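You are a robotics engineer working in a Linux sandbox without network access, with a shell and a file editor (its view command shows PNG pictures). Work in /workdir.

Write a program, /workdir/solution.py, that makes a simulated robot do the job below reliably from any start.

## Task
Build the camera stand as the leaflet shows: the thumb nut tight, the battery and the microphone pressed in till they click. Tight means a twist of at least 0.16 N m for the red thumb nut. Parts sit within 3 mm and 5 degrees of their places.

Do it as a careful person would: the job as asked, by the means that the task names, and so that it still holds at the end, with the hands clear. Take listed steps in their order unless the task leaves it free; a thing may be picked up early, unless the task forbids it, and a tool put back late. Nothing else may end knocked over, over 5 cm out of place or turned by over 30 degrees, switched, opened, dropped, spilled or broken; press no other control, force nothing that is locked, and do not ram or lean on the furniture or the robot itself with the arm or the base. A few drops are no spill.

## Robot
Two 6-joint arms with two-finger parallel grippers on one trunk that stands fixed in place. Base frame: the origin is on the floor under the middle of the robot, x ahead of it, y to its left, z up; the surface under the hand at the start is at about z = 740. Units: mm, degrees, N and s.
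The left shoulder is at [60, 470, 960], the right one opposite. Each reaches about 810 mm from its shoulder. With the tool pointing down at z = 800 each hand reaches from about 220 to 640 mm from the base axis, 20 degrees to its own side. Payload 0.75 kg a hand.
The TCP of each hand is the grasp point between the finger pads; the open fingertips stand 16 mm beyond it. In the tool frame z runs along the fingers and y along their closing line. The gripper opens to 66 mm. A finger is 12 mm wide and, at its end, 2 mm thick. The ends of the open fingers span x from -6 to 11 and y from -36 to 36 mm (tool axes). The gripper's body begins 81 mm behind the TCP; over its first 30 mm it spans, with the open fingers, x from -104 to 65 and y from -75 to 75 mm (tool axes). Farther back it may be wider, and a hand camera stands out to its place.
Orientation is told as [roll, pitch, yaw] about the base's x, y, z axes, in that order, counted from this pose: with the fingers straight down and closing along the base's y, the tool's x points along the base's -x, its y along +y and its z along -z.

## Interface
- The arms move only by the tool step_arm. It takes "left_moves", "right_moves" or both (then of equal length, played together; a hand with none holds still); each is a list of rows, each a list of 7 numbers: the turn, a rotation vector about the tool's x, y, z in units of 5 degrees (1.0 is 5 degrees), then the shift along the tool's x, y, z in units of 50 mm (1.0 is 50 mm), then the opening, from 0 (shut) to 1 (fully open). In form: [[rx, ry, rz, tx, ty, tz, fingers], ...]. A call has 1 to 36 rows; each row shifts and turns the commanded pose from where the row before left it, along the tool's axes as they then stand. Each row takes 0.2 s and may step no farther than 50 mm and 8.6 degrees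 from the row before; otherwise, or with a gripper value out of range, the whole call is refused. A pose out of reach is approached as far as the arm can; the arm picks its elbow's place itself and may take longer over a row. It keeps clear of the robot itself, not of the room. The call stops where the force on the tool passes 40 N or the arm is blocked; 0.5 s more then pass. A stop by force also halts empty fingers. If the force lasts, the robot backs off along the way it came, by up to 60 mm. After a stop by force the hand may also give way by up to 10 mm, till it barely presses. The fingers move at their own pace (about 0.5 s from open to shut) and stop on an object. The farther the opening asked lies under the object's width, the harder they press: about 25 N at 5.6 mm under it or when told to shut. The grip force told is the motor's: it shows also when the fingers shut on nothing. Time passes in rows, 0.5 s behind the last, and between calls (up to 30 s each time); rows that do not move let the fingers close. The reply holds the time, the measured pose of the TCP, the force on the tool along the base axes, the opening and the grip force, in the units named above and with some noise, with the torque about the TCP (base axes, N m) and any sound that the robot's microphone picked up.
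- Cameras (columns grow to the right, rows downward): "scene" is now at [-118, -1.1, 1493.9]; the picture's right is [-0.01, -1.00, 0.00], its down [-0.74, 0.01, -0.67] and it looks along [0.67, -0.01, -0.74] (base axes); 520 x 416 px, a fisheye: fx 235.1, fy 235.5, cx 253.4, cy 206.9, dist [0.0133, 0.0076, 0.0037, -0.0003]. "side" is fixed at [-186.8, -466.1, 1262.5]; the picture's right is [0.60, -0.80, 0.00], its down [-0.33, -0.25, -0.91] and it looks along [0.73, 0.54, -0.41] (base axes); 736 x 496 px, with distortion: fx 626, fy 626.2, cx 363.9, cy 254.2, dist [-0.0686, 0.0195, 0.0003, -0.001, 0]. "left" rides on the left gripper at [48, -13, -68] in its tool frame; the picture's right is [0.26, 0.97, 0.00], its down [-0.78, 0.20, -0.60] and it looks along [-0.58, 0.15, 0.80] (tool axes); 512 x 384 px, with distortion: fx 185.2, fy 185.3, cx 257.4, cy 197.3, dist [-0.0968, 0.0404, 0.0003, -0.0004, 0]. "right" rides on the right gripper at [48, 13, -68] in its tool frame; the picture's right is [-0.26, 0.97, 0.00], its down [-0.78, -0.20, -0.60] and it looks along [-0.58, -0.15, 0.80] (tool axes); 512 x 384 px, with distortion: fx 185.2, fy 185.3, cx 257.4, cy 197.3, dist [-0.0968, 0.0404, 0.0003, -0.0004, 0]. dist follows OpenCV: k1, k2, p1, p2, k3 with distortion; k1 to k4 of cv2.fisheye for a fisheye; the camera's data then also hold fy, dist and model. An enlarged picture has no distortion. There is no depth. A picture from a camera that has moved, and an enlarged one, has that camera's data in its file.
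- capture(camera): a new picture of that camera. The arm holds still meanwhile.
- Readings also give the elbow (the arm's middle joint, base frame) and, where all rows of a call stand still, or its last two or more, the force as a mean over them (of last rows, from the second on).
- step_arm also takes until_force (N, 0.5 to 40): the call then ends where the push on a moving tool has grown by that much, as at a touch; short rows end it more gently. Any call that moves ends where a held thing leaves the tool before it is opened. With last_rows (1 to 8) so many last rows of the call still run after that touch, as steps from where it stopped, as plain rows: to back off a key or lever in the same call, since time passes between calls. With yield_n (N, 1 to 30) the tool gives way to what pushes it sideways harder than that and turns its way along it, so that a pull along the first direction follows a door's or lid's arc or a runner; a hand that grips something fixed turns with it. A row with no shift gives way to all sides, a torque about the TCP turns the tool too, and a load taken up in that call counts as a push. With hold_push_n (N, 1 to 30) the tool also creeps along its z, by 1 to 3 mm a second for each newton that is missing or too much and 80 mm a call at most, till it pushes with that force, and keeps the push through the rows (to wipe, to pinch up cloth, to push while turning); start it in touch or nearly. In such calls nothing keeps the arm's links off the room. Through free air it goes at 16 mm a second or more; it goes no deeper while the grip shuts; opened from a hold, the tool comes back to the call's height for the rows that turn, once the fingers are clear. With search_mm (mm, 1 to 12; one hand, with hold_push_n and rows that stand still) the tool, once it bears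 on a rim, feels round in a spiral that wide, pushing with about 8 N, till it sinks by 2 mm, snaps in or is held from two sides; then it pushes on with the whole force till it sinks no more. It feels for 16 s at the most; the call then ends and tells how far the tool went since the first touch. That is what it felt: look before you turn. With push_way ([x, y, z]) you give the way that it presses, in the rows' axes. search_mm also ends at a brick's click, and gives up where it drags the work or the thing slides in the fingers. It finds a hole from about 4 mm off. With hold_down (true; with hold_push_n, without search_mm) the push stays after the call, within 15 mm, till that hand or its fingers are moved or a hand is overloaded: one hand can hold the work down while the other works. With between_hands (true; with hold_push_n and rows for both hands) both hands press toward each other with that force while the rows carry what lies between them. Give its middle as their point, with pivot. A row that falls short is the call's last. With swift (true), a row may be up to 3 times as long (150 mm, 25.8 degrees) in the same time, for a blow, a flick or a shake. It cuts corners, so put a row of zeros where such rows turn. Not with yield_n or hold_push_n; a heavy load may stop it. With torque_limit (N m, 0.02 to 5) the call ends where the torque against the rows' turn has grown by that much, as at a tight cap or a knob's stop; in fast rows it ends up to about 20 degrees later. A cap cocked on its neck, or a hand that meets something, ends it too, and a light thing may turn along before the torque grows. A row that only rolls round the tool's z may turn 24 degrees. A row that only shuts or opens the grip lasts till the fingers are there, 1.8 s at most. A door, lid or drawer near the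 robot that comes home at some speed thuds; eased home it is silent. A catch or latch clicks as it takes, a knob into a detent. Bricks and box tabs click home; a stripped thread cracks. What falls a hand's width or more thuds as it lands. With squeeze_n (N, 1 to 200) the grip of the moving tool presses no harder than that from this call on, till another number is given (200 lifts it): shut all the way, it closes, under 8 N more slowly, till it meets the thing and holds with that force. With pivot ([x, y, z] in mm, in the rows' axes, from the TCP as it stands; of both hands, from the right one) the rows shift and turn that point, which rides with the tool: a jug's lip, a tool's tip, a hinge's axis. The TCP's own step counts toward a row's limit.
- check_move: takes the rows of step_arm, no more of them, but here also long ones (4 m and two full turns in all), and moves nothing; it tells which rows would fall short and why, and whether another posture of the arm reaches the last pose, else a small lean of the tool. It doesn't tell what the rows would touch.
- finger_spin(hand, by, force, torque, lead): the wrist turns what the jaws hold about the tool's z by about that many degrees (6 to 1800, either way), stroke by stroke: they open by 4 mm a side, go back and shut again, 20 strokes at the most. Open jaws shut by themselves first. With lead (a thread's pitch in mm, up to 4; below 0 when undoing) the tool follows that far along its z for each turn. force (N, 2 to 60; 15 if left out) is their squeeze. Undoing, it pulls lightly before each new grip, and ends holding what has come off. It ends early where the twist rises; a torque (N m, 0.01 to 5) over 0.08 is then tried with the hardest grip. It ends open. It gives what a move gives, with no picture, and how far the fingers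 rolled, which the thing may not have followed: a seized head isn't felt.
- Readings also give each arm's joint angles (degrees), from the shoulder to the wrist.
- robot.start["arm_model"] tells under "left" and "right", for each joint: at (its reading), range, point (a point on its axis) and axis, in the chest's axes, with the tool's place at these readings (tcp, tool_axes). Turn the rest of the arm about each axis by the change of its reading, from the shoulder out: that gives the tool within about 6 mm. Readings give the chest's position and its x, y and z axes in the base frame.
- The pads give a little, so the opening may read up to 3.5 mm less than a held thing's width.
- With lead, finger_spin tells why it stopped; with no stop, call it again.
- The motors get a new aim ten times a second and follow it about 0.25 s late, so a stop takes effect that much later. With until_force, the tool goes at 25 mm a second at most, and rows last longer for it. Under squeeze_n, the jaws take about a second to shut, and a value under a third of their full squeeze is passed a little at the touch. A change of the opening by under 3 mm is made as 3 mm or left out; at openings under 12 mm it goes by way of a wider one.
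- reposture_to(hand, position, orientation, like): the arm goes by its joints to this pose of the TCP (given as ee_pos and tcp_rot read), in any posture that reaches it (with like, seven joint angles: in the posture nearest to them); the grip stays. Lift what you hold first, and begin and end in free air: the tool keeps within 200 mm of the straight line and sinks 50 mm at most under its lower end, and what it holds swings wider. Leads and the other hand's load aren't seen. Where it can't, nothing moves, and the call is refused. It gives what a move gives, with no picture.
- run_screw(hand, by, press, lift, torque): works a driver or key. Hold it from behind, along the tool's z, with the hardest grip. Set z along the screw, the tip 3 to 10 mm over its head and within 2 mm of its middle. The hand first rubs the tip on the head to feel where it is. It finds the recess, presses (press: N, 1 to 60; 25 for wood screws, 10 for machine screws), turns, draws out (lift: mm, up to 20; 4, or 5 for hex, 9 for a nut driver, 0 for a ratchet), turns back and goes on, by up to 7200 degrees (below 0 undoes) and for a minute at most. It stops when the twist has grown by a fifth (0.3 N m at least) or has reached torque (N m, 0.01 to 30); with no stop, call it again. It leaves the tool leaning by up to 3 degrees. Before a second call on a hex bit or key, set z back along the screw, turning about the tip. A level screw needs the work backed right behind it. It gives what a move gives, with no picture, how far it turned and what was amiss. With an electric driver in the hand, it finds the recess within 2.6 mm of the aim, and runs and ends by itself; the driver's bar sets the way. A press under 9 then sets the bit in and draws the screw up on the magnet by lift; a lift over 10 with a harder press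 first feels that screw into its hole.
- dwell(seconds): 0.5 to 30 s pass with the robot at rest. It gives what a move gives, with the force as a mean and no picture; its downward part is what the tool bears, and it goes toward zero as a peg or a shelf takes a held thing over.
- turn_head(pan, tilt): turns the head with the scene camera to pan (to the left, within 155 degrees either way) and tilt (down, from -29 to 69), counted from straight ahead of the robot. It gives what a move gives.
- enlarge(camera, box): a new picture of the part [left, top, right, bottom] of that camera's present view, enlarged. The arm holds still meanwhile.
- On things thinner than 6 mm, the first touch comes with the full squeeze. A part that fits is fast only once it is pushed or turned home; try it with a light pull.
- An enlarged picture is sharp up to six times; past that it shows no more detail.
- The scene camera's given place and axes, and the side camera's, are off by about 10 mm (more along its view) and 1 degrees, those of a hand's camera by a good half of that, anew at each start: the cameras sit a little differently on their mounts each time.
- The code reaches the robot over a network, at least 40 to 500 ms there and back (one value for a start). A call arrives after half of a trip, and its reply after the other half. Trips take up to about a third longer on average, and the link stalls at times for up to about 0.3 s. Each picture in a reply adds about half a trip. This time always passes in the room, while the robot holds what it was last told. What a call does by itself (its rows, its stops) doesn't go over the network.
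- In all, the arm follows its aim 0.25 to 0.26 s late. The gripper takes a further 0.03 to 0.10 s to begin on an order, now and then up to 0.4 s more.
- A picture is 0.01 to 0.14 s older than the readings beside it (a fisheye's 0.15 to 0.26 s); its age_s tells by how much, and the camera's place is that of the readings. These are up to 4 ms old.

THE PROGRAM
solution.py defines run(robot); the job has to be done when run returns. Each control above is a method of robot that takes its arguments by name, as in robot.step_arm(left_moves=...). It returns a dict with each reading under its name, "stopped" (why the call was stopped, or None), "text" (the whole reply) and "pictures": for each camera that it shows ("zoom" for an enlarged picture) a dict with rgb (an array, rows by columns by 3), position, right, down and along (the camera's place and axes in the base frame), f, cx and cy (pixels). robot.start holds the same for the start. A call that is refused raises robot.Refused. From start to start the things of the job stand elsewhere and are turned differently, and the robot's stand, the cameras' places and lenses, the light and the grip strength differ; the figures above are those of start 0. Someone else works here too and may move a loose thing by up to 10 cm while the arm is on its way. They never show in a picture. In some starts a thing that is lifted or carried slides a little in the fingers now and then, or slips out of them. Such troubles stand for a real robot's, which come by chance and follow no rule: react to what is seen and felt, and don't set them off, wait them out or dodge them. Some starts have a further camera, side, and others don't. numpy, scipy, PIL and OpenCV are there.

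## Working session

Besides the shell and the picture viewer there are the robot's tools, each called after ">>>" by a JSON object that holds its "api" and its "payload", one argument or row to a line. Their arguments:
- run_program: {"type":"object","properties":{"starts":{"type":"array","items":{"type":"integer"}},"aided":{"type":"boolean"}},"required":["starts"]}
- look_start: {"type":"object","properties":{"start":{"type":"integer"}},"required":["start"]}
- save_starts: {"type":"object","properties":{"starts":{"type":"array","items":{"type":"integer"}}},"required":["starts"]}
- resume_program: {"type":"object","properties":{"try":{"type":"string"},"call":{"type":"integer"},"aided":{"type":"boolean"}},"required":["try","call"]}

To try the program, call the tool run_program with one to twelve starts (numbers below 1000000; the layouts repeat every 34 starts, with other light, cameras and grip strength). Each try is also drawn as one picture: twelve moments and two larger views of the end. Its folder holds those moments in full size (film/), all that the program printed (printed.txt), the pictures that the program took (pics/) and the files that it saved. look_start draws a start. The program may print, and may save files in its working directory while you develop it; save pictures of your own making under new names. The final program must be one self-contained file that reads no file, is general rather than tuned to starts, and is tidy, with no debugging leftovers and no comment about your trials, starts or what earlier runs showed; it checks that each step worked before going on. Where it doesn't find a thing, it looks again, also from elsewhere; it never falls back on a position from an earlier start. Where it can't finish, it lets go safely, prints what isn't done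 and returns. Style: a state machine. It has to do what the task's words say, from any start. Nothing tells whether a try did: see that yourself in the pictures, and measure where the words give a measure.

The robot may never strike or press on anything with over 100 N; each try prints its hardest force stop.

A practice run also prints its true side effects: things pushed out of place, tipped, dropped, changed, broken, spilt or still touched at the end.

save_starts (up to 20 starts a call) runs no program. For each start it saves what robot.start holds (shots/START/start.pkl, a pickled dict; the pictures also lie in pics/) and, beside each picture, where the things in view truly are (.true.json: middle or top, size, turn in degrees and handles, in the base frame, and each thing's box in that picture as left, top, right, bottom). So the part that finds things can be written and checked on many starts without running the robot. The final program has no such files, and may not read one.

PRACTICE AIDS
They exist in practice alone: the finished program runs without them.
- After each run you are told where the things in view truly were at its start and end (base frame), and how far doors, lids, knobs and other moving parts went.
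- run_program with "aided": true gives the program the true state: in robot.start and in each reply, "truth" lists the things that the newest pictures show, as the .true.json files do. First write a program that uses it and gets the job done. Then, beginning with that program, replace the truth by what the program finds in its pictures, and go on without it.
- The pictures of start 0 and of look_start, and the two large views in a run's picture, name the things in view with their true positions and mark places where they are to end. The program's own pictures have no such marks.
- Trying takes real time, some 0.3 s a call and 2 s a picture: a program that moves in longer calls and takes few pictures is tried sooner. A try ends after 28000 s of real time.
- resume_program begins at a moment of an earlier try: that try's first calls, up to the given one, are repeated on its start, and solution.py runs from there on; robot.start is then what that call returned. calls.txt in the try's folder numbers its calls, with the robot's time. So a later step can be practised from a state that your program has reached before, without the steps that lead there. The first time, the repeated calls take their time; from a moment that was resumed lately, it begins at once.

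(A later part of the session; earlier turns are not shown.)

```bash
cd /workdir && cat src/40_vision.py src/50_find.py
```

```text
# ---------------------------------------------------------------- fitting meshes to pictures

def lookup(image, u, v):
    """Interpolated values of an image at arrays of columns and rows."""
    shape = np.shape(u)
    u, v = (np.asarray(a, np.float32).reshape(-1, shape[-1]) for a in (u, v))
    values = cv2.remap(image, u, v, cv2.INTER_LINEAR, borderMode=cv2.BORDER_REPLICATE)
    return values.reshape(shape + image.shape[2:])


def ramp(x, zero, one):
    return np.clip((x - zero) / (one - zero), 0, 1)


def colour_maps(rgb):
    """How well each pixel agrees with each of the kit's colours, after a white balance on the table."""
    image = cv2.GaussianBlur(rgb.astype(np.float32), (0, 0), 0.8)
    pale = image.min(2)
    white = np.median(image[pale >= np.percentile(pale, 85)], 0)
    white = np.clip(white / white.mean(), 0.88, 1.12) * max(white.mean(), 130)
    hue, saturation, value = cv2.split(cv2.cvtColor((image / white).astype(np.float32), cv2.COLOR_RGB2HSV))
    saturation = saturation * value / (value + 0.08)

    def tint(middle, half, least):
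        off = np.abs((hue - middle + 180) % 360 - 180)
        return ramp(off, half + 6, half) * ramp(saturation, 0.6 * least, least)

    plain = ramp(saturation, 0.34, 0.22)
    black = ramp(saturation, 0.45, 0.3) * ramp(value, 0.6, 0.3)
    green, blue = tint(135, 30, 0.22), tint(195, 10, 0.4)
    steel = np.maximum(plain * ramp(value, 0.15, 0.45), 0.5 * np.maximum(black, green))
    return np.array([tint(42, 9, 0.3), green, black, plain * ramp(value, 0.8, 0.92), tint(0, 8, 0.5), tint(26, 8, 0.45),
                     blue, steel, (1 - blue) * (1 - green) * ramp(value, 0.95, 0.7), tint(228, 16, 0.4)], np.float32)


def camera_pose(picture):
    U, _, V = np.linalg.svd(np.c_[picture["right"], picture["down"], picture["along"]])
    return frame(U @ V, picture["position"])


class View:
    """An undistorted picture, with the best known pose of its camera."""

    def __init__(self, picture, pose, nodes=()):
        self.rgb = picture["rgb"]
        self.f, self.centre = picture["f"], np.array([picture["cx"], picture["cy"]]) - 0.5
        self.size = np.array(self.rgb.shape[1::-1])
        self.pose, self.nodes = pose, nodes
        self.hidden = np.zeros(self.rgb.shape[:2], np.uint8)
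        tone = cv2.GaussianBlur(np.sqrt(self.rgb.astype(np.float32) + 12) * 16, (0, 0), 0.9)
        self.dx = cv2.Sobel(tone, cv2.CV_32F, 1, 0, scale=0.125)
        self.dy = cv2.Sobel(tone, cv2.CV_32F, 0, 1, scale=0.125)
        self.grain = max(1.2, 2.5 * float(np.median(np.linalg.norm(self.dx, axis=2))))
        self.maps = {}

    def colours(self):
        return colour_maps(self.rgb)

    def pixels(self, local):
        return local[..., :2] / np.maximum(local[..., 2:], 1.0) * self.f + self.centre

    def project(self, points):
        return self.pixels(apply(inv(self.pose), points))

    def rays(self, uv):
        """Directions, in the camera's axes, through these pixels."""
        xy = (np.asarray(uv, float) - self.centre) / self.f
        return np.concatenate([xy, np.ones(xy.shape[:-1] + (1,))], -1)

    def on_plane(self, uv, z):
        rays = self.rays(uv) @ self.pose[:3, :3].T
        return self.pose[:3, 3] + rays * (z - self.pose[2, 3]) / np.minimum(rays[..., 2:], -1e-3)

    def shows(self, uv, margin=3):
        inside = np.all((uv > margin) & (uv < self.size - 1 - margin), -1)
        ij = np.clip(uv + 0.5, 0, self.size - 1).astype(int)
        return inside & (self.hidden[ij[..., 1], ij[..., 0]] == 0)

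    def values(self, maps, layers, uv, elsewhere=0.0):
        """Values of a stack of maps at these pixels."""
        u, v = (np.clip(uv[..., k] + 0.5, 0, self.size[k] - 1).astype(int) for k in range(2))
        return np.where(self.shows(uv, 0), maps[layers, v, u], elsewhere)

    def unblocked(self, points, bodies):
        """Which of these points no body hides."""
        to_camera = inv(self.pose)
        local = apply(to_camera, points)
        depth = cast(local, [(b.mesh, to_camera @ b.pose) for b in bodies])[0]
        return (depth > 1 - 0.5 / np.maximum(local[:, 2], 1)) & (local[:, 2] > 25)

    def cover(self, mesh, pose, margin):
        """Masks out what a roughly known thing near the camera hides."""
        quads = apply(inv(self.pose) @ pose, mesh.quads)
        mask = np.zeros_like(self.hidden)
        for quad in quads[quads[:, :, 2].max(1) > 1]:
            cv2.fillConvexPoly(mask, np.clip(self.pixels(quad), -20000, 20000).astype(np.int32), 1)
        self.hidden |= cv2.dilate(mask, np.ones((2 * int(margin) + 1,) * 2, np.uint8))

    def looking_for(self, part, bodies):
        """A copy that is blind to the edges of these bodies, and to cloth that may lie over the part."""
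        known = np.zeros_like(self.hidden)
        for body in bodies:
            outline = Outline(self, body, bodies, np.zeros(3), 5000)
            run = 2 * outline.normal[:, ::-1] * [1, -1]
            strokes = np.round(np.stack([outline.uv - run, outline.uv + run], 1)).astype(np.int32)
            cv2.polylines(known, list(strokes), False, 1, 2)
        view = copy.copy(self)
        view.colours, view.maps = self.colours, {}
        view.dx, view.dy = (np.where(known[..., None], 0, d).astype(np.float32) for d in (self.dx, self.dy))
        cloth = self.colours[[colour for colour in (ORANGE, NAVY) if colour != part.colour]].max(0) > 0.6
        cloth = cv2.morphologyEx(cloth.astype(np.uint8), cv2.MORPH_CLOSE, np.ones((7, 7), np.uint8))
        count, labels, stats, _ = cv2.connectedComponentsWithStats(cv2.erode(cloth, np.ones((7, 7), np.uint8)))
        view.hidden = self.hidden | ((stats[:, cv2.CC_STAT_AREA] > 3000) & (np.arange(count) > 0))[labels]
        return view

    def strength(self, across, along):
        g = np.maximum(np.linalg.norm(across, axis=-1) - np.linalg.norm(along, axis=-1), 0)
        return g * g / (g * g + (2 * self.grain) ** 2), g

    def edge_maps(self, reach):
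        """For eight directions, how strong an edge lies within about reach pixels."""
        if reach not in self.maps:
            if reach == 0:
                turns = [(np.float32(np.cos(a)), np.float32(np.sin(a))) for a in np.arange(8) * np.pi / 8]
                maps = [self.strength(c * self.dx + s * self.dy, 1.5 * (c * self.dy - s * self.dx))[0]
                        * (cv2.dilate(self.hidden, np.ones((3, 3), np.uint8)) == 0) for c, s in turns]
            else:
                kernel = cv2.getStructuringElement(cv2.MORPH_ELLIPSE, (reach | 1,) * 2)
                maps = [cv2.GaussianBlur(cv2.dilate(cv2.GaussianBlur(m, (0, 0), 1.0), kernel), (0, 0), 0.6 * reach)
                        for m in self.edge_maps(0)]
            self.maps[reach] = np.array(maps, np.float32)
        return self.maps[reach]


class Body:
    """A mesh at a pose. In a fit it moves with the sum of the twists that nodes names."""

    def __init__(self, mesh, pose, nodes=(), fitted=True):
        self.mesh, self.pose, self.nodes, self.fitted = mesh, pose, nodes, fitted


def scenery(bodies):
    """The bodies of a dict as things that only hide others."""
    return [Body(body.mesh, body.pose, fitted=False) for body in bodies.values()]


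class Outline:
    """Points on the edges of one body that one view shows, and how they move with a twist."""

    def __init__(self, view, body, others, centre, count, whole=False):
        mesh, to_camera = body.mesh, inv(view.pose)
        T = to_camera @ body.pose
        facing = np.sum(apply(T, mesh.quads[:, 0]) * (mesh.normals @ T[:3, :3].T), 1) < 0
        first, second = facing[mesh.sides].T
        edges = np.flatnonzero((first != second) | (mesh.sharp & first))
        ends = apply(T, mesh.ends[edges])
        steps = np.ceil(np.linalg.norm(ends[:, 1] - ends[:, 0], axis=1) / 0.7).astype(int)
        which = np.repeat(np.arange(len(edges)), steps)
        t = (np.arange(len(which)) - np.repeat(np.cumsum(steps) - steps, steps) + 0.5) / steps[which]
        run = (ends[:, 1] - ends[:, 0])[which]
        points = ends[which, 0] + t[:, None] * run
        uv = view.pixels(points)
        tangent = view.pixels(points + run / steps[which, None]) - uv
        usable = (view.shows(uv) | whole) & (points[:, 2] > 25)
        length = np.cumsum(np.linalg.norm(tangent, axis=1) * usable)
        spacing = max(3.0, length[-1] / count) if len(length) else 3.0
        keep = np.flatnonzero(np.diff(np.floor(length / spacing), prepend=0) > 0)
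        keep = keep[view.unblocked(apply(view.pose, points[keep]), others)]
        self.view, self.body, self.spacing = view, body, spacing
        self.edge, self.t, self.uv = edges[which[keep]], t[keep], uv[keep]
        self.normal = unit(tangent[keep][:, ::-1] * [1, -1])
        points = points[keep]
        self.turn = np.round(np.arctan2(self.normal[:, 1], self.normal[:, 0]) * 8 / np.pi).astype(int) % 8
        self.points = apply(view.pose, points)
        flow = np.zeros((len(keep), 2, 3))
        flow[:, 0, 0] = flow[:, 1, 1] = 1
        flow[:, :, 2] = -points[:, :2] / points[:, 2:]
        flow = (flow * view.f / points[:, 2, None, None]) @ to_camera[:3, :3]
        self.flow = np.concatenate([flow, np.radians(np.cross((self.points - centre)[:, None], flow))], 2)

    def peaks(self, reach):
        """Offsets along the normals at which the picture has edges, and their strengths."""
        view, n = self.view, self.normal
        offsets = np.arange(-reach - 1, reach + 2)
        uv = self.uv[:, None] + offsets[:, None] * n[:, None]
        dx = dy = 0
        for side in (-1.5, 0, 1.5):
            at = uv + side * (n[:, ::-1] * [1, -1])[:, None]
            dx = dx + lookup(view.dx, at[..., 0], at[..., 1]) / 3
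            dy = dy + lookup(view.dy, at[..., 0], at[..., 1]) / 3
        nx, ny = n[:, 0, None, None], n[:, 1, None, None]
        strength, g = view.strength(nx * dx + ny * dy, nx * dy - ny * dx)
        before, middle, after = g[:, :-2], g[:, 1:-1], g[:, 2:]
        top = (middle > before) & (middle >= after) & view.shows(uv[:, 1:-1], 1)
        fraction = 0.5 * (before - after) / np.minimum(before - 2 * middle + after, -1e-6)
        strength = strength[:, 1:-1] * top * (middle / (middle + 15)) ** 0.3
        best = np.argsort(-strength, 1)[:, :6]
        return (np.take_along_axis(offsets[1:-1] + fraction * top, best, 1), np.take_along_axis(strength, best, 1))


class Fit:
    """Moves bodies and cameras, within a prior, until the meshes' edges lie on the pictures' edges."""

    def __init__(self, views, bodies, priors, centre, count=350):
        self.views, self.bodies, self.centre, self.count = views, bodies, np.array(centre, float), count
        self.slots = {name: slice(6 * i, 6 * i + 6) for i, name in enumerate(priors)}
        self.prior = np.zeros((6 * len(priors),) * 2)
        for name, covariance in priors.items():
            self.prior[self.slots[name], self.slots[name]] = covariance + np.eye(6) * 1e-8
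        self.things = views + bodies
        self.start = [thing.pose for thing in self.things]
        self.x, self.covariance = np.zeros(len(self.prior)), self.prior
        self.support = {}

    def mixer(self, nodes):
        M = np.zeros((6, len(self.x)))
        for name in nodes:
            if name in self.slots:
                M[:, self.slots[name]] += np.eye(6)
        return M

    def motion(self, name):
        return twist(self.x[self.slots[name]], self.centre)

    def set(self, x):
        self.x = x
        for thing, pose in zip(self.things, self.start):
            for name in reversed(thing.nodes):
                if name in self.slots:
                    pose = self.motion(name) @ pose
            thing.pose = pose

    def outlines(self, count, moving=None):
        found = []
        for view in self.views:
            for body in self.bodies:
                M = self.mixer(body.nodes) - self.mixer(view.nodes)
                if body.fitted and (M if moving is None else M[:, self.slots[moving]]).any():
                    outline = Outline(view, body, self.bodies, self.centre, count)
                    if len(outline.uv) > 3:
                        outline.flow = outline.flow @ M
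                        found.append(outline)
        return found

    def search(self, name, tries=1500):
        """Coarse-to-fine random search of one twist's prior; gives a few distinct best guesses."""
        outlines, slot = self.outlines(self.count // 3, name), self.slots[name]
        if not outlines:
            return [self.x]
        rng = np.random.default_rng(0)
        root = np.linalg.cholesky(self.prior[slot, slot])
        flows = [(o.flow[:, :, slot] @ root).astype(np.float32) for o in outlines]
        blur = max(np.sqrt(np.mean(np.sum(flow ** 2, (1, 2)))) for flow in flows)
        start = np.linalg.solve(root, self.x[slot])
        z, scale = start[None], 1.2
        while True:
            reach = int(np.clip(2 ** np.round(np.log2(blur * scale / 3)), 1, 16))
            noise = scale * rng.standard_normal((tries, 6))
            noise[:len(z)] = 0
            z = z[np.arange(tries) % len(z)] + noise
            moves = (z - start).astype(np.float32)
            score = -0.5 * np.sum(z * z, 1) * (0.6 if reach < 3 else 0.15)
            for o, flow in zip(outlines, flows):
                u, v = (np.clip(o.uv[:, k] + 0.5 + moves @ flow[:, k].T, 0, o.view.size[k] - 1).astype(int)
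                        for k in range(2))
                score += o.view.edge_maps(reach)[o.turn, v, u].sum(1) * min(o.spacing, 12) / 8
            z = z[np.argsort(-score)]
            if blur * scale < 2.5:
                break
            z, scale = z[:40], scale * 0.6
        across = np.concatenate([np.einsum("nk,nkp->np", o.normal, flow) for o, flow in zip(outlines, flows)])
        best = [z[0]]
        for guess in z[1:300]:
            if len(best) < 3 and min(np.sqrt(np.mean((across @ (guess - b)) ** 2)) for b in best) > 2.5:
                best.append(guess)
        guesses = np.tile(self.x, (len(best), 1))
        guesses[:, slot] = np.array(best) @ root.T
        return guesses

    def refine(self, widths):
        """Matches edges within ever narrower widths (pixels); gives a score of the result."""
        outlines = self.outlines(self.count)
        self.support = {}
        if not outlines:
            return 0.0
        J = np.concatenate([np.einsum("nk,nkp->np", o.normal, o.flow) for o in outlines])
        offset, strength = (np.concatenate(a) for a in zip(*[o.peaks(int(2.5 * widths[0]) + 2) for o in outlines]))
        worth = np.concatenate([np.full(len(o.uv), min(o.spacing, 12) / 12) for o in outlines])
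        stiffness, step = np.linalg.inv(self.prior), np.zeros(len(self.x))
        for width in np.repeat(widths, 3):
            miss = offset - (J @ step)[:, None]
            match = strength * np.exp(-0.5 * (miss / width) ** 2)
            weight = match / (match.sum(1, keepdims=True) + 0.12) * worth[:, None] / max(width, 1.0) ** 2
            H = J.T @ (J * weight.sum(1)[:, None]) + stiffness
            step = step + np.linalg.solve(H, J.T @ np.sum(weight * miss, 1) - stiffness @ (self.x + step))
        self.set(self.x + step)
        self.covariance = np.linalg.inv(H)
        hits = np.minimum(1.5 * np.max(strength * np.exp(-0.5 * (miss / 1.2) ** 2), 1), 1)
        for o, part in zip(outlines, np.split(hits, np.cumsum([len(o.uv) for o in outlines]))):
            self.support[o.view, o.body] = (part.sum() * o.spacing, len(part) * o.spacing)
        return float(np.sum(hits * worth)) - 0.5 * self.x @ stiffness @ self.x

    def solve(self, *searched):
        """Searches for the named twists one after the other, and refines all together."""
        for name in searched:
            results = []
            for guess in self.search(name):
                self.set(guess)
                results.append((self.refine((3.0, 2.0, 1.4)), self.x))
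            self.set(max(results, key=lambda result: result[0])[1])
        self.refine((2.0, 1.4, 1.0))
        self.refine((1.2, 0.8))
        return self

    def found(self, name):
        """A twist that was fitted, and its covariance."""
        return self.x[self.slots[name]], self.covariance[self.slots[name], self.slots[name]]

    def matched(self, body=None, view=None):
        """The share of a body's visible edges that lie on an edge, and their length in pixels."""
        found = [s for (v, b), s in self.support.items() if body in (None, b) and view in (None, v)]
        hit, length = np.sum(found, 0) if found else (0.0, 0.0)
        return hit / max(length, 1.0), hit


# ---------------------------------------------------------------- finding things

BOARD = Body(board_mesh(), np.eye(4))
TABLE = 740.0
ZONE = (-240, 280, -540, 540)


def find_board(view, bodies):
    """Moves a view from the base frame into the board's frame; tells whether it shows the board."""
    green = cv2.morphologyEx((view.colours[GREEN] > 0.5).astype(np.uint8), cv2.MORPH_OPEN, np.ones((2, 2), np.uint8))
    joined = cv2.morphologyEx(green, cv2.MORPH_CLOSE, np.ones((9, 9), np.uint8))
    count, labels, stats, _ = cv2.connectedComponentsWithStats(joined)
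    if count < 2:
        return False
    rows, columns = np.nonzero(labels == 1 + np.argmax(stats[1:, cv2.CC_STAT_AREA]))
    points = view.on_plane(np.c_[columns, rows], TABLE + MAT)[:, :2].astype(np.float32)
    (x, y), (a, b), yaw = cv2.minAreaRect(points)
    yaw = (yaw + (90 if a > b else 0) + 90) % 180 - 90
    view.pose = inv(frame(rot_z(yaw), (x, y, TABLE))) @ view.pose
    view.nodes = ("scene",)
    fit = Fit([view], bodies, {"scene": spread(15, 1.5)}, np.zeros(3), count=700).solve("scene")
    return fit.matched()[0] > 0.4


def likelihood(part, pose):
    """Less than 1 for a pose that the part would hardly keep, or that reaches into the board's fittings."""
    points = apply(pose, part.skin)
    inside = np.mean(points[:, 2] < ground(points) - 2)
    lean = np.abs(angle_between(pose[2, :3], UP) - np.degrees(np.arccos(part.ups[:part.steady, 2]))).min()
    return ramp(inside, 0.5, 0.2) * (1 - 0.15 * ramp(lean, 12, 40) - 0.3 * ramp(lean, 60, 75) * part.round)


def rough_guesses(part, view, zone):
    """Slides the part's resting poses over the table; gives (score, pose) where they suit the picture."""
    step = 4.0 + part.radius / 30
    spots = np.stack(np.meshgrid(np.arange(*zone[:2], step), np.arange(*zone[2:], step), [0.0]), -1).reshape(-1, 3)
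    spots = spots[(spots[:, 0] < 175) | (np.abs(spots[:, 1]) > 260) | (spots[:, 0] < 205) & (np.abs(spots[:, 1]) > 140)]
    spots[:, 2] = floor(spots)
    to_camera = inv(view.pose)
    local = apply(to_camera, spots + min(part.anchor[2], 15) * UP)
    uv = view.pixels(local)
    scale = view.f / np.median(local[view.shows(uv), 2]) if view.shows(uv).any() else 1.0
    if part.colour == STEEL:
        lure = cv2.blur(view.edge_maps(0).max(0), (int(scale * min(part.radius, 70) * 2) + 1,) * 2) * 6
    else:
        lure = cv2.blur(view.colours[part.colour], (int(scale * 24) + 1,) * 2)
    if part.colour == ORANGE:
        lure *= ramp(cv2.blur(view.colours[ORANGE], (int(scale * 110) + 1,) * 2), 0.6, 0.35)
    keep = (view.values(lure[None], 0, uv) > 0.2) & (local[:, 2] > 60)
    spots, local = spots[keep], local[keep]
    cells = np.unique(np.round(local[:, :2] / local[:, 2:] / 0.4), axis=0, return_inverse=True)[1].ravel()
    found = []
    for cell in np.unique(cells):
        here = spots[cells == cell]
        middle = here.mean(0)
        middle[2] = floor(middle)
        moves = ((here - middle) @ to_camera[:3, :3].T).astype(np.float32)[:, None]
        reach = int(np.clip(2 ** np.round(np.log2(view.f / apply(to_camera, middle)[2] * step * 0.8)), 2, 16))
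        edges = view.edge_maps(reach) - 0.5 * view.edge_maps(reach).mean(0)
        for up in part.ups:
            for yaw in part.yaws(up, 360 / np.ceil(part.radius * 0.7)):
                body = Body(part.mesh, part.lying(up, yaw, *middle[:2]))
                outline = Outline(view, body, [body], middle, 60, whole=True)
                dabs = apply(body.pose, part.dabs)
                seen = np.flatnonzero(view.unblocked(dabs, [body]))[::2]
                if len(outline.points) < 10 or len(seen) < 5:
                    continue
                at = view.pixels(apply(to_camera, dabs[seen]).astype(np.float32) + moves)
                colour = view.values(view.colours, part.dab_colours[seen], at, 0.3).mean(1)
                good = np.flatnonzero(colour >= 0.6 * colour.max())
                at = view.pixels(apply(to_camera, outline.points).astype(np.float32) + moves[good])
                score = (view.values(edges, outline.turn, at, 0.1).mean(1) + 0.1) * colour[good]
                for _ in range(3):
                    best = np.argmax(score)
                    pose = shift(*(here[good[best]] - middle)) @ body.pose
                    found.append((score[best] * likelihood(part, pose), pose))
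                    score[np.linalg.norm(here[good] - here[good[best]], axis=1) < 30] = 0
    return found


def colour_match(part, pose, views, others):
    """How well the colours agree where the part shows, and the largest share of it that one view shows."""
    body, dabs = Body(part.mesh, pose), apply(pose, part.dabs)
    values, colours, halo, share = [np.zeros(0)], [np.zeros(0, int)], [0.0], 0.0
    for view in views:
        uv = view.project(dabs)
        facing = view.unblocked(dabs, [body])
        seen = facing & view.shows(uv) & view.unblocked(dabs, others)
        values.append(view.values(view.colours, part.dab_colours[seen], uv[seen]))
        colours.append(part.dab_colours[seen])
        share = max(share, seen.sum() / max(facing.sum(), 1))
        if part.colour in (RED, ORANGE, BLUE):
            rim = cv2.convexHull(uv.astype(np.float32))[:, 0]
            halo.append(view.values(view.colours, part.colour, rim + 0.4 * (rim - rim.mean(0))).mean())
    values, colours = np.concatenate(values), np.concatenate(colours)
    if not len(values):
        return 0.0, 0.0
    return np.average(values, weights=np.bincount(colours)[colours] ** -0.5) * (1 - max(halo)), share


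def set_down(part, pose, eye):
    """Slides a pose along the line of sight till the part rests on the table or the board."""
    ray = part.middle(pose) - eye
    for _ in range(2):
        points = apply(pose, part.skin)
        pose = shift(*(ray / ray[2] * np.quantile(floor(points) - points[:, 2], 0.995))) @ pose
    return pose


def laid_flat(part, pose, eye):
    """The pose put right, if the part seems to lie on a steady side and on even ground; else None."""
    ups = np.concatenate([apply(T, part.ups[:part.steady]) for T in part.twins]) @ pose[:3, :3].T
    up = ups[np.argmax(ups[:, 2])]
    flat = set_down(part, twist(np.r_[0, 0, 0, log_rot(rot_between(up, UP))], part.middle(pose)) @ pose, eye)
    even = np.ptp(floor(apply(flat, part.skin))) == 0
    return flat if even and angle_between(up, UP) < 12 and gap(pose, flat)[0] < 20 else None


def label_up(part, pose, views, others):
    """Turns the battery's pose about its long axis so that its z points out of the printed side."""
    patch = np.array(list(itertools.product(np.linspace(-17, 17, 40), np.linspace(-5, 5, 12), [26.2])))
    poses = [pose @ twist(np.array([0, 0, 0, 90.0 * k, 0, 0]), part.anchor) for k in range(4)]
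    ink = np.zeros(4)
    for k, turned in enumerate(poses):
        points, contrasts = apply(turned, patch), []
        for view in views:
            uv = view.project(points)
            red, green, blue = lookup(view.rgb, *uv.T).astype(float).T
            seen = view.shows(uv) & view.unblocked(points, others) & (red > green) & (red > blue)
            if seen.mean() > 0.6 and angle_between(turned[:3, 2], view.pose[:3, 3] - points[0]) < 65:
                contrasts.append(1 - np.percentile(red[seen], 8) / np.percentile(red[seen], 70))
        ink[k] = (np.mean(contrasts) if contrasts else 0.14) + 0.03 * turned[2, 2]
    return poses[np.argmax(ink)]


def weigh(part, pose, views, others, doubt):
    """Fits the part near pose; gives how well it then suits the pictures (0 to 1), and its pose."""
    views = [view for view in views if view.shows(view.project(apply(pose, part.dabs))).mean() > 0.2]
    body = Body(part.mesh, pose, ("part",))
    fit = Fit(views, [body] + others, {"part": doubt}, part.middle(pose), count=160).solve("part")
    colour, share = colour_match(part, body.pose, views, others)
    return fit.matched(body)[0] * colour * min(1.0, share / 0.5), body.pose


def find(part, views, others, zone=ZONE, barred=()):
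    """Looks for a part anywhere in a zone; gives how well the best guess suits the pictures, and its pose."""
    guesses = sorted((g for view in views for g in rough_guesses(part, view, zone)), key=lambda g: -g[0])
    tried, results = [], [(0.0, None)]
    for score, pose in guesses:
        near = [p for p in tried if np.linalg.norm(part.middle(p) - part.middle(pose)) < 20]
        if len(tried) == 12 or score < 0.45 * guesses[0][0]:
            break
        if len(near) > 5 or any(gap(p, part.nearest_twin(pose, p))[1] < 25 for p in near) \
                or any(np.linalg.norm(part.middle(pose) - spot) < 25 for spot in barred):
            continue
        tried.append(pose)
        score, pose = weigh(part, pose, views, others, spread((4, 4, 3), min(10.0, 400 / part.radius)))
        if views[0].nodes == ("scene",):
            pose = set_down(part, pose, views[0].pose[:3, 3])
        results.append((score * likelihood(part, pose), pose))
    score, pose = max(results, key=lambda result: result[0])
    if pose is not None and part.name == "battery":
        pose = label_up(part, pose, views, others)
    return score, pose
```

```bash
cd /workdir && cat tools/debug.py tools/debug_cfg.py; cat exp/tplan.py
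```

```text
# ================= development wrapper (not part of the final program)
import time, pickle, traceback, os, builtins
np.set_printoptions(precision=2, suppress=True, linewidth=200)
_L = open('log.txt', 'w'); _J = {}; _N = [0]; _T0 = time.time()
def LOG(*a):
    j = _J.get('j'); t = _J.get('t', 0)
    builtins.print('%6.1f %4.0f' % (t, time.time() - _T0), *a, file=_L, flush=True)
def print(*a):
    LOG('PRINT', *a); builtins.print(*a)
def _overlay(v, bodies):
    im = (255 * (v.rgb / 255.) ** 0.7).astype(np.uint8)
    e = cv2.morphologyEx(v.hidden, cv2.MORPH_GRADIENT, np.ones((2, 2), np.uint8)); im[e > 0] = (0, 255, 255)
    for b in bodies:
        o = Outline(v, b, bodies, np.zeros(3), 5000)
        for u in o.uv: im[int(round(u[1])), int(round(u[0]))] = (255, 0, 255) if b.fitted else (255, 255, 0)
    return im
def _sheet(views, bodies, tag):
    ims = [_overlay(v, bodies) for v in views]; H = max(i.shape[0] for i in ims)
    im = np.hstack([np.pad(i, ((0, H - i.shape[0]), (0, 0), (0, 0))) for i in ims])
    _N[0] += 1; os.makedirs('o', exist_ok=True); cv2.imwrite('o/%03d_%s.jpg' % (_N[0], tag), im[..., ::-1], [1, 92]); return _N[0]
def _name(b):
    for p in _J['j'].kit.values():
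        if p.mesh is b.mesh: return p.name[:4]
    return 'brd' if b is BOARD else '?'
def _pose(T): return '%s t%.1f y%.0f' % (T[:3, 3].round(1), angle_between(T[:3, 2], UP), np.degrees(np.arctan2(T[1, 0], T[0, 0])))
_solve = Fit.solve
def solve(self, *s):
    r = _solve(self, *s)
    if 'hand' in self.slots:
        n = _sheet(self.views, self.bodies, 'fit')
        LOG('  fit#%d' % n, ' '.join('%s%s' % (k, self.x[v].round(1)) for k, v in self.slots.items() if np.abs(self.x[v]).max() > .15),
            ' '.join('%s %.2f/%.0f' % (_name(b), *self.matched(b)) for b in self.bodies if self.matched(b)[1]))
    return r
Fit.solve = solve
_weigh = weigh; _IN = [0]
def weigh(part, pose, views, others, *a, **k):
    r = _weigh(part, pose, views, others, *a, **k)
    if not _IN[0]:
        n = _sheet(views, [Body(part.mesh, r[1])] + others, 'weigh') if views[0].nodes == ('hand',) else 0
        LOG('  weigh#%d' % n, part.name, '%.2f' % r[0], _pose(r[1]), 'moved %.1f %.1f' % gap(pose, part.nearest_twin(r[1], pose)))
    return r
_find = find
def find(part, views, others, *a, **k):
    _IN[0] = 1; r = _find(part, views, others, *a, **k); _IN[0] = 0
    LOG('  find', part.name, '%.2f' % r[0], None if r[1] is None else _pose(r[1])); return r
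_call = Rig.call
def call(self, control, **k):
    r = _call(self, control, **k)
    extra = [l for l in r['text'].split('\n') if not l.startswith(('left', 'right', 'time_s', 'chest', 'head', 'stops so far'))]
    if extra or r['stopped']: LOG('    !', control, r['stopped'] or extra)
    for a in self.arms:
        if np.linalg.norm(a.force) > 24: LOG('    force', a.name[0], a.force, 'tips at', apply(a.pose, (3.5, 0, 16)).round(1))
    _J['n'] = _J.get('n', 0) + 1; _J['t'] = r['time_s']
    return r
Rig.call = call
_settle = Arm.settle
def settle(self, goal, point=PINCH, slack=1.0):
    n = _J.get('n', 0); e0 = self.error(goal, point); _settle(self, goal, point, slack)
    if slack < 2 or _J['n'] - n > 4: LOG('  settle', self.name[0], 'from', e0.round(1), 'to', self.error(goal, point).round(1), 'calls', _J['n'] - n)
Arm.settle = settle
def _trace(name):
    f = getattr(Job, name)
    def g(self, *a, **k):
        arm = self.move.arm; c = arm.command; rows = []
        target = a[0] if a and np.shape(a[0]) == (4, 4) else self.move.target
        def command(*b, **kk):
            c(*b, **kk)
            if self.grip is not None:
                D = inv(target) @ arm.pose @ self.grip; rows.append((target[:3, :3] @ D[:3, 3], target[:3, :3] @ log_rot(D[:3, :3]), arm.force, arm.torque, arm.width))
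        arm.command = command
        try: return f(self, *a, **k)
        finally:
            del arm.command
            if rows:
                LOG('    ' + name, 'z', ' '.join('%.1f' % r[0][2] for r in rows), '| Fz', ' '.join('%.0f' % r[2][2] for r in rows[-9:]))
                r = rows[-1]; LOG('      end', r[0].round(1), r[1].round(1), 'F', r[2], 'M', r[3], 'w', r[4])
    setattr(Job, name, g)
for _n in TRACE: _trace(_n)
_look = Job.look_at_held
def look_at_held(self, *a, **k):
    r = _look(self, *a, **k); p = self.part; held = self.move.arm.pose @ self.grip
    LOG('  held: off', twist_between(r, held, r[:3, 3]).round(1), 'target moved', twist_between(self.move.target, r, r[:3, 3]).round(1), 'grip', twist_between(inv(self.move.grasp), self.grip, PINCH).round(1), 'w', self.move.arm.width); return r
Job.look_at_held = look_at_held
_las = Job.look_at_seat
def look_at_seat(self, arm):
    r = _las(self, arm); LOG('  at seat: off', twist_between(np.eye(4), r, np.array(self.part.anchor)).round(1), 'to turn %.0f' % self.to_turn); return r
Job.look_at_seat = look_at_seat
_stroke = Job.stroke
def stroke(self, grasp, *a, **k):
    arm = self.move.arm; c = arm.command; rows = []; begin = self.part.pose; t0 = self.to_turn
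    def command(*b, **kk):
        c(*b, **kk); D = inv(begin) @ arm.pose @ inv(grasp); rows.append((-np.degrees(np.arctan2(D[1, 0], D[0, 0])) % 360, arm.torque[2], *(begin[:3, :3] @ D[:3, 3])))
    arm.command = command
    try: return _stroke(self, grasp, *a, **k)
    finally:
        del arm.command; R = np.array(rows).reshape(-1, 5)
        if len(R): LOG('    stroke %.0f>%.0f' % (t0, self.to_turn), 'xyz', R[:, 2:].min(0).round(1), R[:, 2:].max(0).round(1), 'w', arm.width, 'Mz', ' '.join('%.0f' % (100 * r[1]) for r in R[-24:]), 'at', R[-5:, 0].round(1) if R[-1, 1] > .25 else '')
Job.stroke = stroke
class _Stop(Exception): pass
def _save(j, name):
    if name in ('plan', 'fit', 'screw', 'press', 'search', 'take_nut', 'start_thread'):
        os.makedirs('s', exist_ok=True)
        st = dict(state=name, part=j.part.name, to_turn=j.to_turn, kit={n: (p.pose, p.seated, p.threaded) for n, p in j.kit.items()}, grip=j.grip, base=j.rig.base, scene={k: v for k, v in j.rig.scene.items() if k != 'rgb'},
                  move=j.move and (j.arms.index(j.move.arm), j.move.grasp, j.move.width, j.move.target, j.move.final), lens={n: {**p, 'rgb': p['rgb'][:, :, :0]} for n, p in j.rig.lens.items()},
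                  arms=[{k: v for k, v in a.__dict__.items() if k not in ('rig', 'linkage', 'calibration', 'command')} for a in j.arms], cal=[(a.calibration.base, a.calibration.errors, a.calibration.doubt) for a in j.arms])
        pickle.dump(st, open('s/%04d_%s_%s.pkl' % (_J['all'], name, j.part.name[:4]), 'wb'))
class _Count:
    def __init__(self, robot): self.r = robot; _J['all'] = 0
    def __getattr__(self, n):
        v = getattr(self.r, n)
        if n in ('start', 'Refused'): return v
        def g(*a, **k): _J['all'] += 1; return v(*a, **k)
        return g
def _resume(robot):
    import base64
    st = pickle.loads(base64.b64decode(RESUME))
    robot.r.start = dict(robot.r.start); robot.r.start['pictures'] = st['lens']
    j = _J['j'] = Job(robot); j.rig.base, j.rig.scene, j.grip, j.part = st['base'], st['scene'], st['grip'], j.kit[st['part']]
    for n, v in st['kit'].items(): j.kit[n].pose, j.kit[n].seated, j.kit[n].threaded = (*v, False)[:3]
    j.to_turn = st.get('to_turn', 2160 - st.get('turned', 0.0))
    for a, d, c in zip(j.arms, st['arms'], st['cal']): a.__dict__.update(d); a.calibration.base, a.calibration.errors, a.calibration.doubt = c
    if st['move']: j.move = Move(j.arms[st['move'][0]], *st['move'][1:])
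    j.start = getattr(j, st['state']); return j
def _state(name):
    f = getattr(Job, name)
    def g(self):
        if name == 'plan' and (STOP_AT == self.part.name or self.tries[self.part.name] > MAX_TRIES): raise _Stop()
        _save(self, name); LOG('==', name, self.part.name if self.part else '', 'call', _J.get('n')); r = f(self)
        if name in ('plan', 'take_nut') and self.move:
            m = self.move; A, B = self.part.pose @ m.grasp, m.target @ m.grasp
            LOG('  move', m.arm.name, 'w', m.width, 'final' if m.final else 'RELAY ' + _pose(m.target), 'tilts %.0f %.0f' % (angle_between(A[:3, 2], -UP), angle_between(B[:3, 2], -UP)), m.arm.joints(A).round(), m.arm.joints(B).round())
        if name == 'calibrate':
            for a in self.arms: LOG('  mount', twist_between(np.eye(4), a.mount_error, a.camera[:3, 3]), 'errors', a.calibration.errors.round(1))
        return r
    setattr(Job, name, g)
for _n in STATES: _state(_n)
_tv = Job.table_views
def table_views(self, *a):
    v = _tv(self, *a); _J['views'] = v[0]; return v
Job.table_views = table_views
_sv = Job.survey
def survey(self):
    r = _sv(self); LOG('  survey#%d' % _sheet(_J['views'], list(self.bodies().values()), 'survey')); return r
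Job.survey = survey
def run(robot):
    robot = _Count(robot); j = _J['j'] = _resume(robot) if RESUME else Job(robot)
    try: j.run()
    except _Stop: pass
    except Exception: LOG(traceback.format_exc()); builtins.print(traceback.format_exc()[-700:])
    LOG('END', {p.name: _pose(p.pose) for p in j.kit.values() if p.pose is not None}, 'base', inv(j.rig.base)[:3, 3])
    builtins.print('seated', [p.name[:4] for p in j.kit.values() if p.seated], 'tries', list(j.tries.values()), 'real %.0f' % (time.time() - _T0))
TRACE = ('lower', 'wiggle', 'press')
STATES = ('start', 'calibrate', 'survey', 'search', 'plan', 'reach', 'grasp', 'carry', 'lay', 'fit', 'sink', 'press', 'start_thread', 'take_nut', 'screw', 'release', 'recover')
exec(open('/workdir/tools/dev.py').read())
NAME={'battery':'orange battery','arm':'black arm','thumb nut':'red thumb nut','counterweight':'steel counterweight','ring light':'ring light','camera':'blue camera','microphone':'microphone'}
class A(Arm):
    def __init__(s,side,base): s.side=side; s.name='LR'[side>0]; s.linkage=Linkage(side); s.calibration=Calibration(s.linkage); s.calibration.base=base; s.q=PARKED.copy()
kit=make_kit(); PL=Planner(list(kit.values()),None)
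def layout(s,rng):
    TR=truth(s); B=np.array(TR['project board']['centre'])*[1,1,0]+[0,0,740]
    f=f'exp/poses/{s}.pkl'; R=pickle.load(open(f,'rb')) if os.path.exists(f) else {}
    for p in kit.values(): p.seated=False
    kit['foot'].pose=np.eye(4); kit['foot'].seated=True; kit['column'].pose=shift(*COLUMN_HOLDER,MAT)
    for n,tn in NAME.items():
        p=kit[n]; t=TR[tn]; c=np.array(t['centre'])-B
        if n in R and abs(angle_between(R[n][:3,2],UP)-t['tilt'])<15: p.pose=R[n]; continue
        Rm=rot_z(t['yaw']+90*(n=='battery'))
        if n=='microphone': Rm=rot_z(rng.uniform(0,360))@rot_y(t['tilt'])
        elif t['tilt']>60: Rm=Rm@rot_x(90)
        elif t['tilt']:
            out=np.array([np.sign(c[0]),0,0]) if abs(abs(c[0])-150)<abs(abs(c[1])-395) else np.array([0,np.sign(c[1]),0]); Rm=exp_rot(t['tilt']*np.cross(UP,out))@Rm
        p.pose=frame(Rm,c)@shift(*-(p.corners.min(0)+p.corners.max(0))/2)
    PL.arms=[A(k,inv(shift(*B))) for k in(-1,1)]
things=lambda *but:{p:p.pose for p in kit.values() if p not in but}
def simulate(s):
    out=[]; t0=time.time()
    for step in range(24):
        due=next((p for p in kit.values() if not p.seated),None)
        if due is None: break
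        try: m=PL.next_move(due,things())
        except Setback as e:
            out.append(f'{due.name[:3]}:FAIL'); due.pose=due.place(); due.seated=True; continue
        p=m.part; a,b=p.pose@m.grasp,m.target@m.grasp; qa,qb=m.arm.joints(a),m.arm.joints(b); note=''; k=0
        try:
            m.arm.q=PARKED.copy(); k=1; Relief(things(),m.room).route(m.arm,m.arm.joints(a@shift(z=-BACK_OFF)),min(m.width+20,66))
            m.arm.q=m.arm.joints(shift(z=p.rise)@a); k=2; Relief(things(p),m.room).route(m.arm,m.arm.joints(shift(z=p.travel+25 if m.final else 40)@b),m.width,apply(inv(m.grasp),p.dabs))
            p.pose=m.target; m.arm.q=m.arm.joints(b@shift(z=-BACK_OFF)); k=3; Relief(things(),m.room).route(m.arm,PARKED,m.width+10)
        except Setback: note='!ROUTE%d'%k
        p.pose=m.target; p.seated=m.final
        tl=lambda T:angle_between(T[:3,2],-UP)
        out.append(f'{p.name[:3].upper() if p is not due else p.name[:3]}{m.arm.name}{tl(a):.0f}{">" if m.final else "~"}{tl(b):.0f}'+(f'w{m.width}' if m.width>50 or m.width==16 else '')+(f'q{max(qa[1],qb[1]):.0f}' if max(qa[1],qb[1])>63 else '')+(f'c{m.cost:.0f}' if m.final and m.cost>4 or m.cost>9 else '')+'s'*(m.room==SNUG)+note)
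    print(s,' '.join(out),'%.0fs'%(time.time()-t0),flush=True)
if __name__=='__main__':
    for s in (map(int,sys.argv[1:]) if len(sys.argv)>1 else range(34)): layout(s,np.random.default_rng(s)); simulate(s)
```

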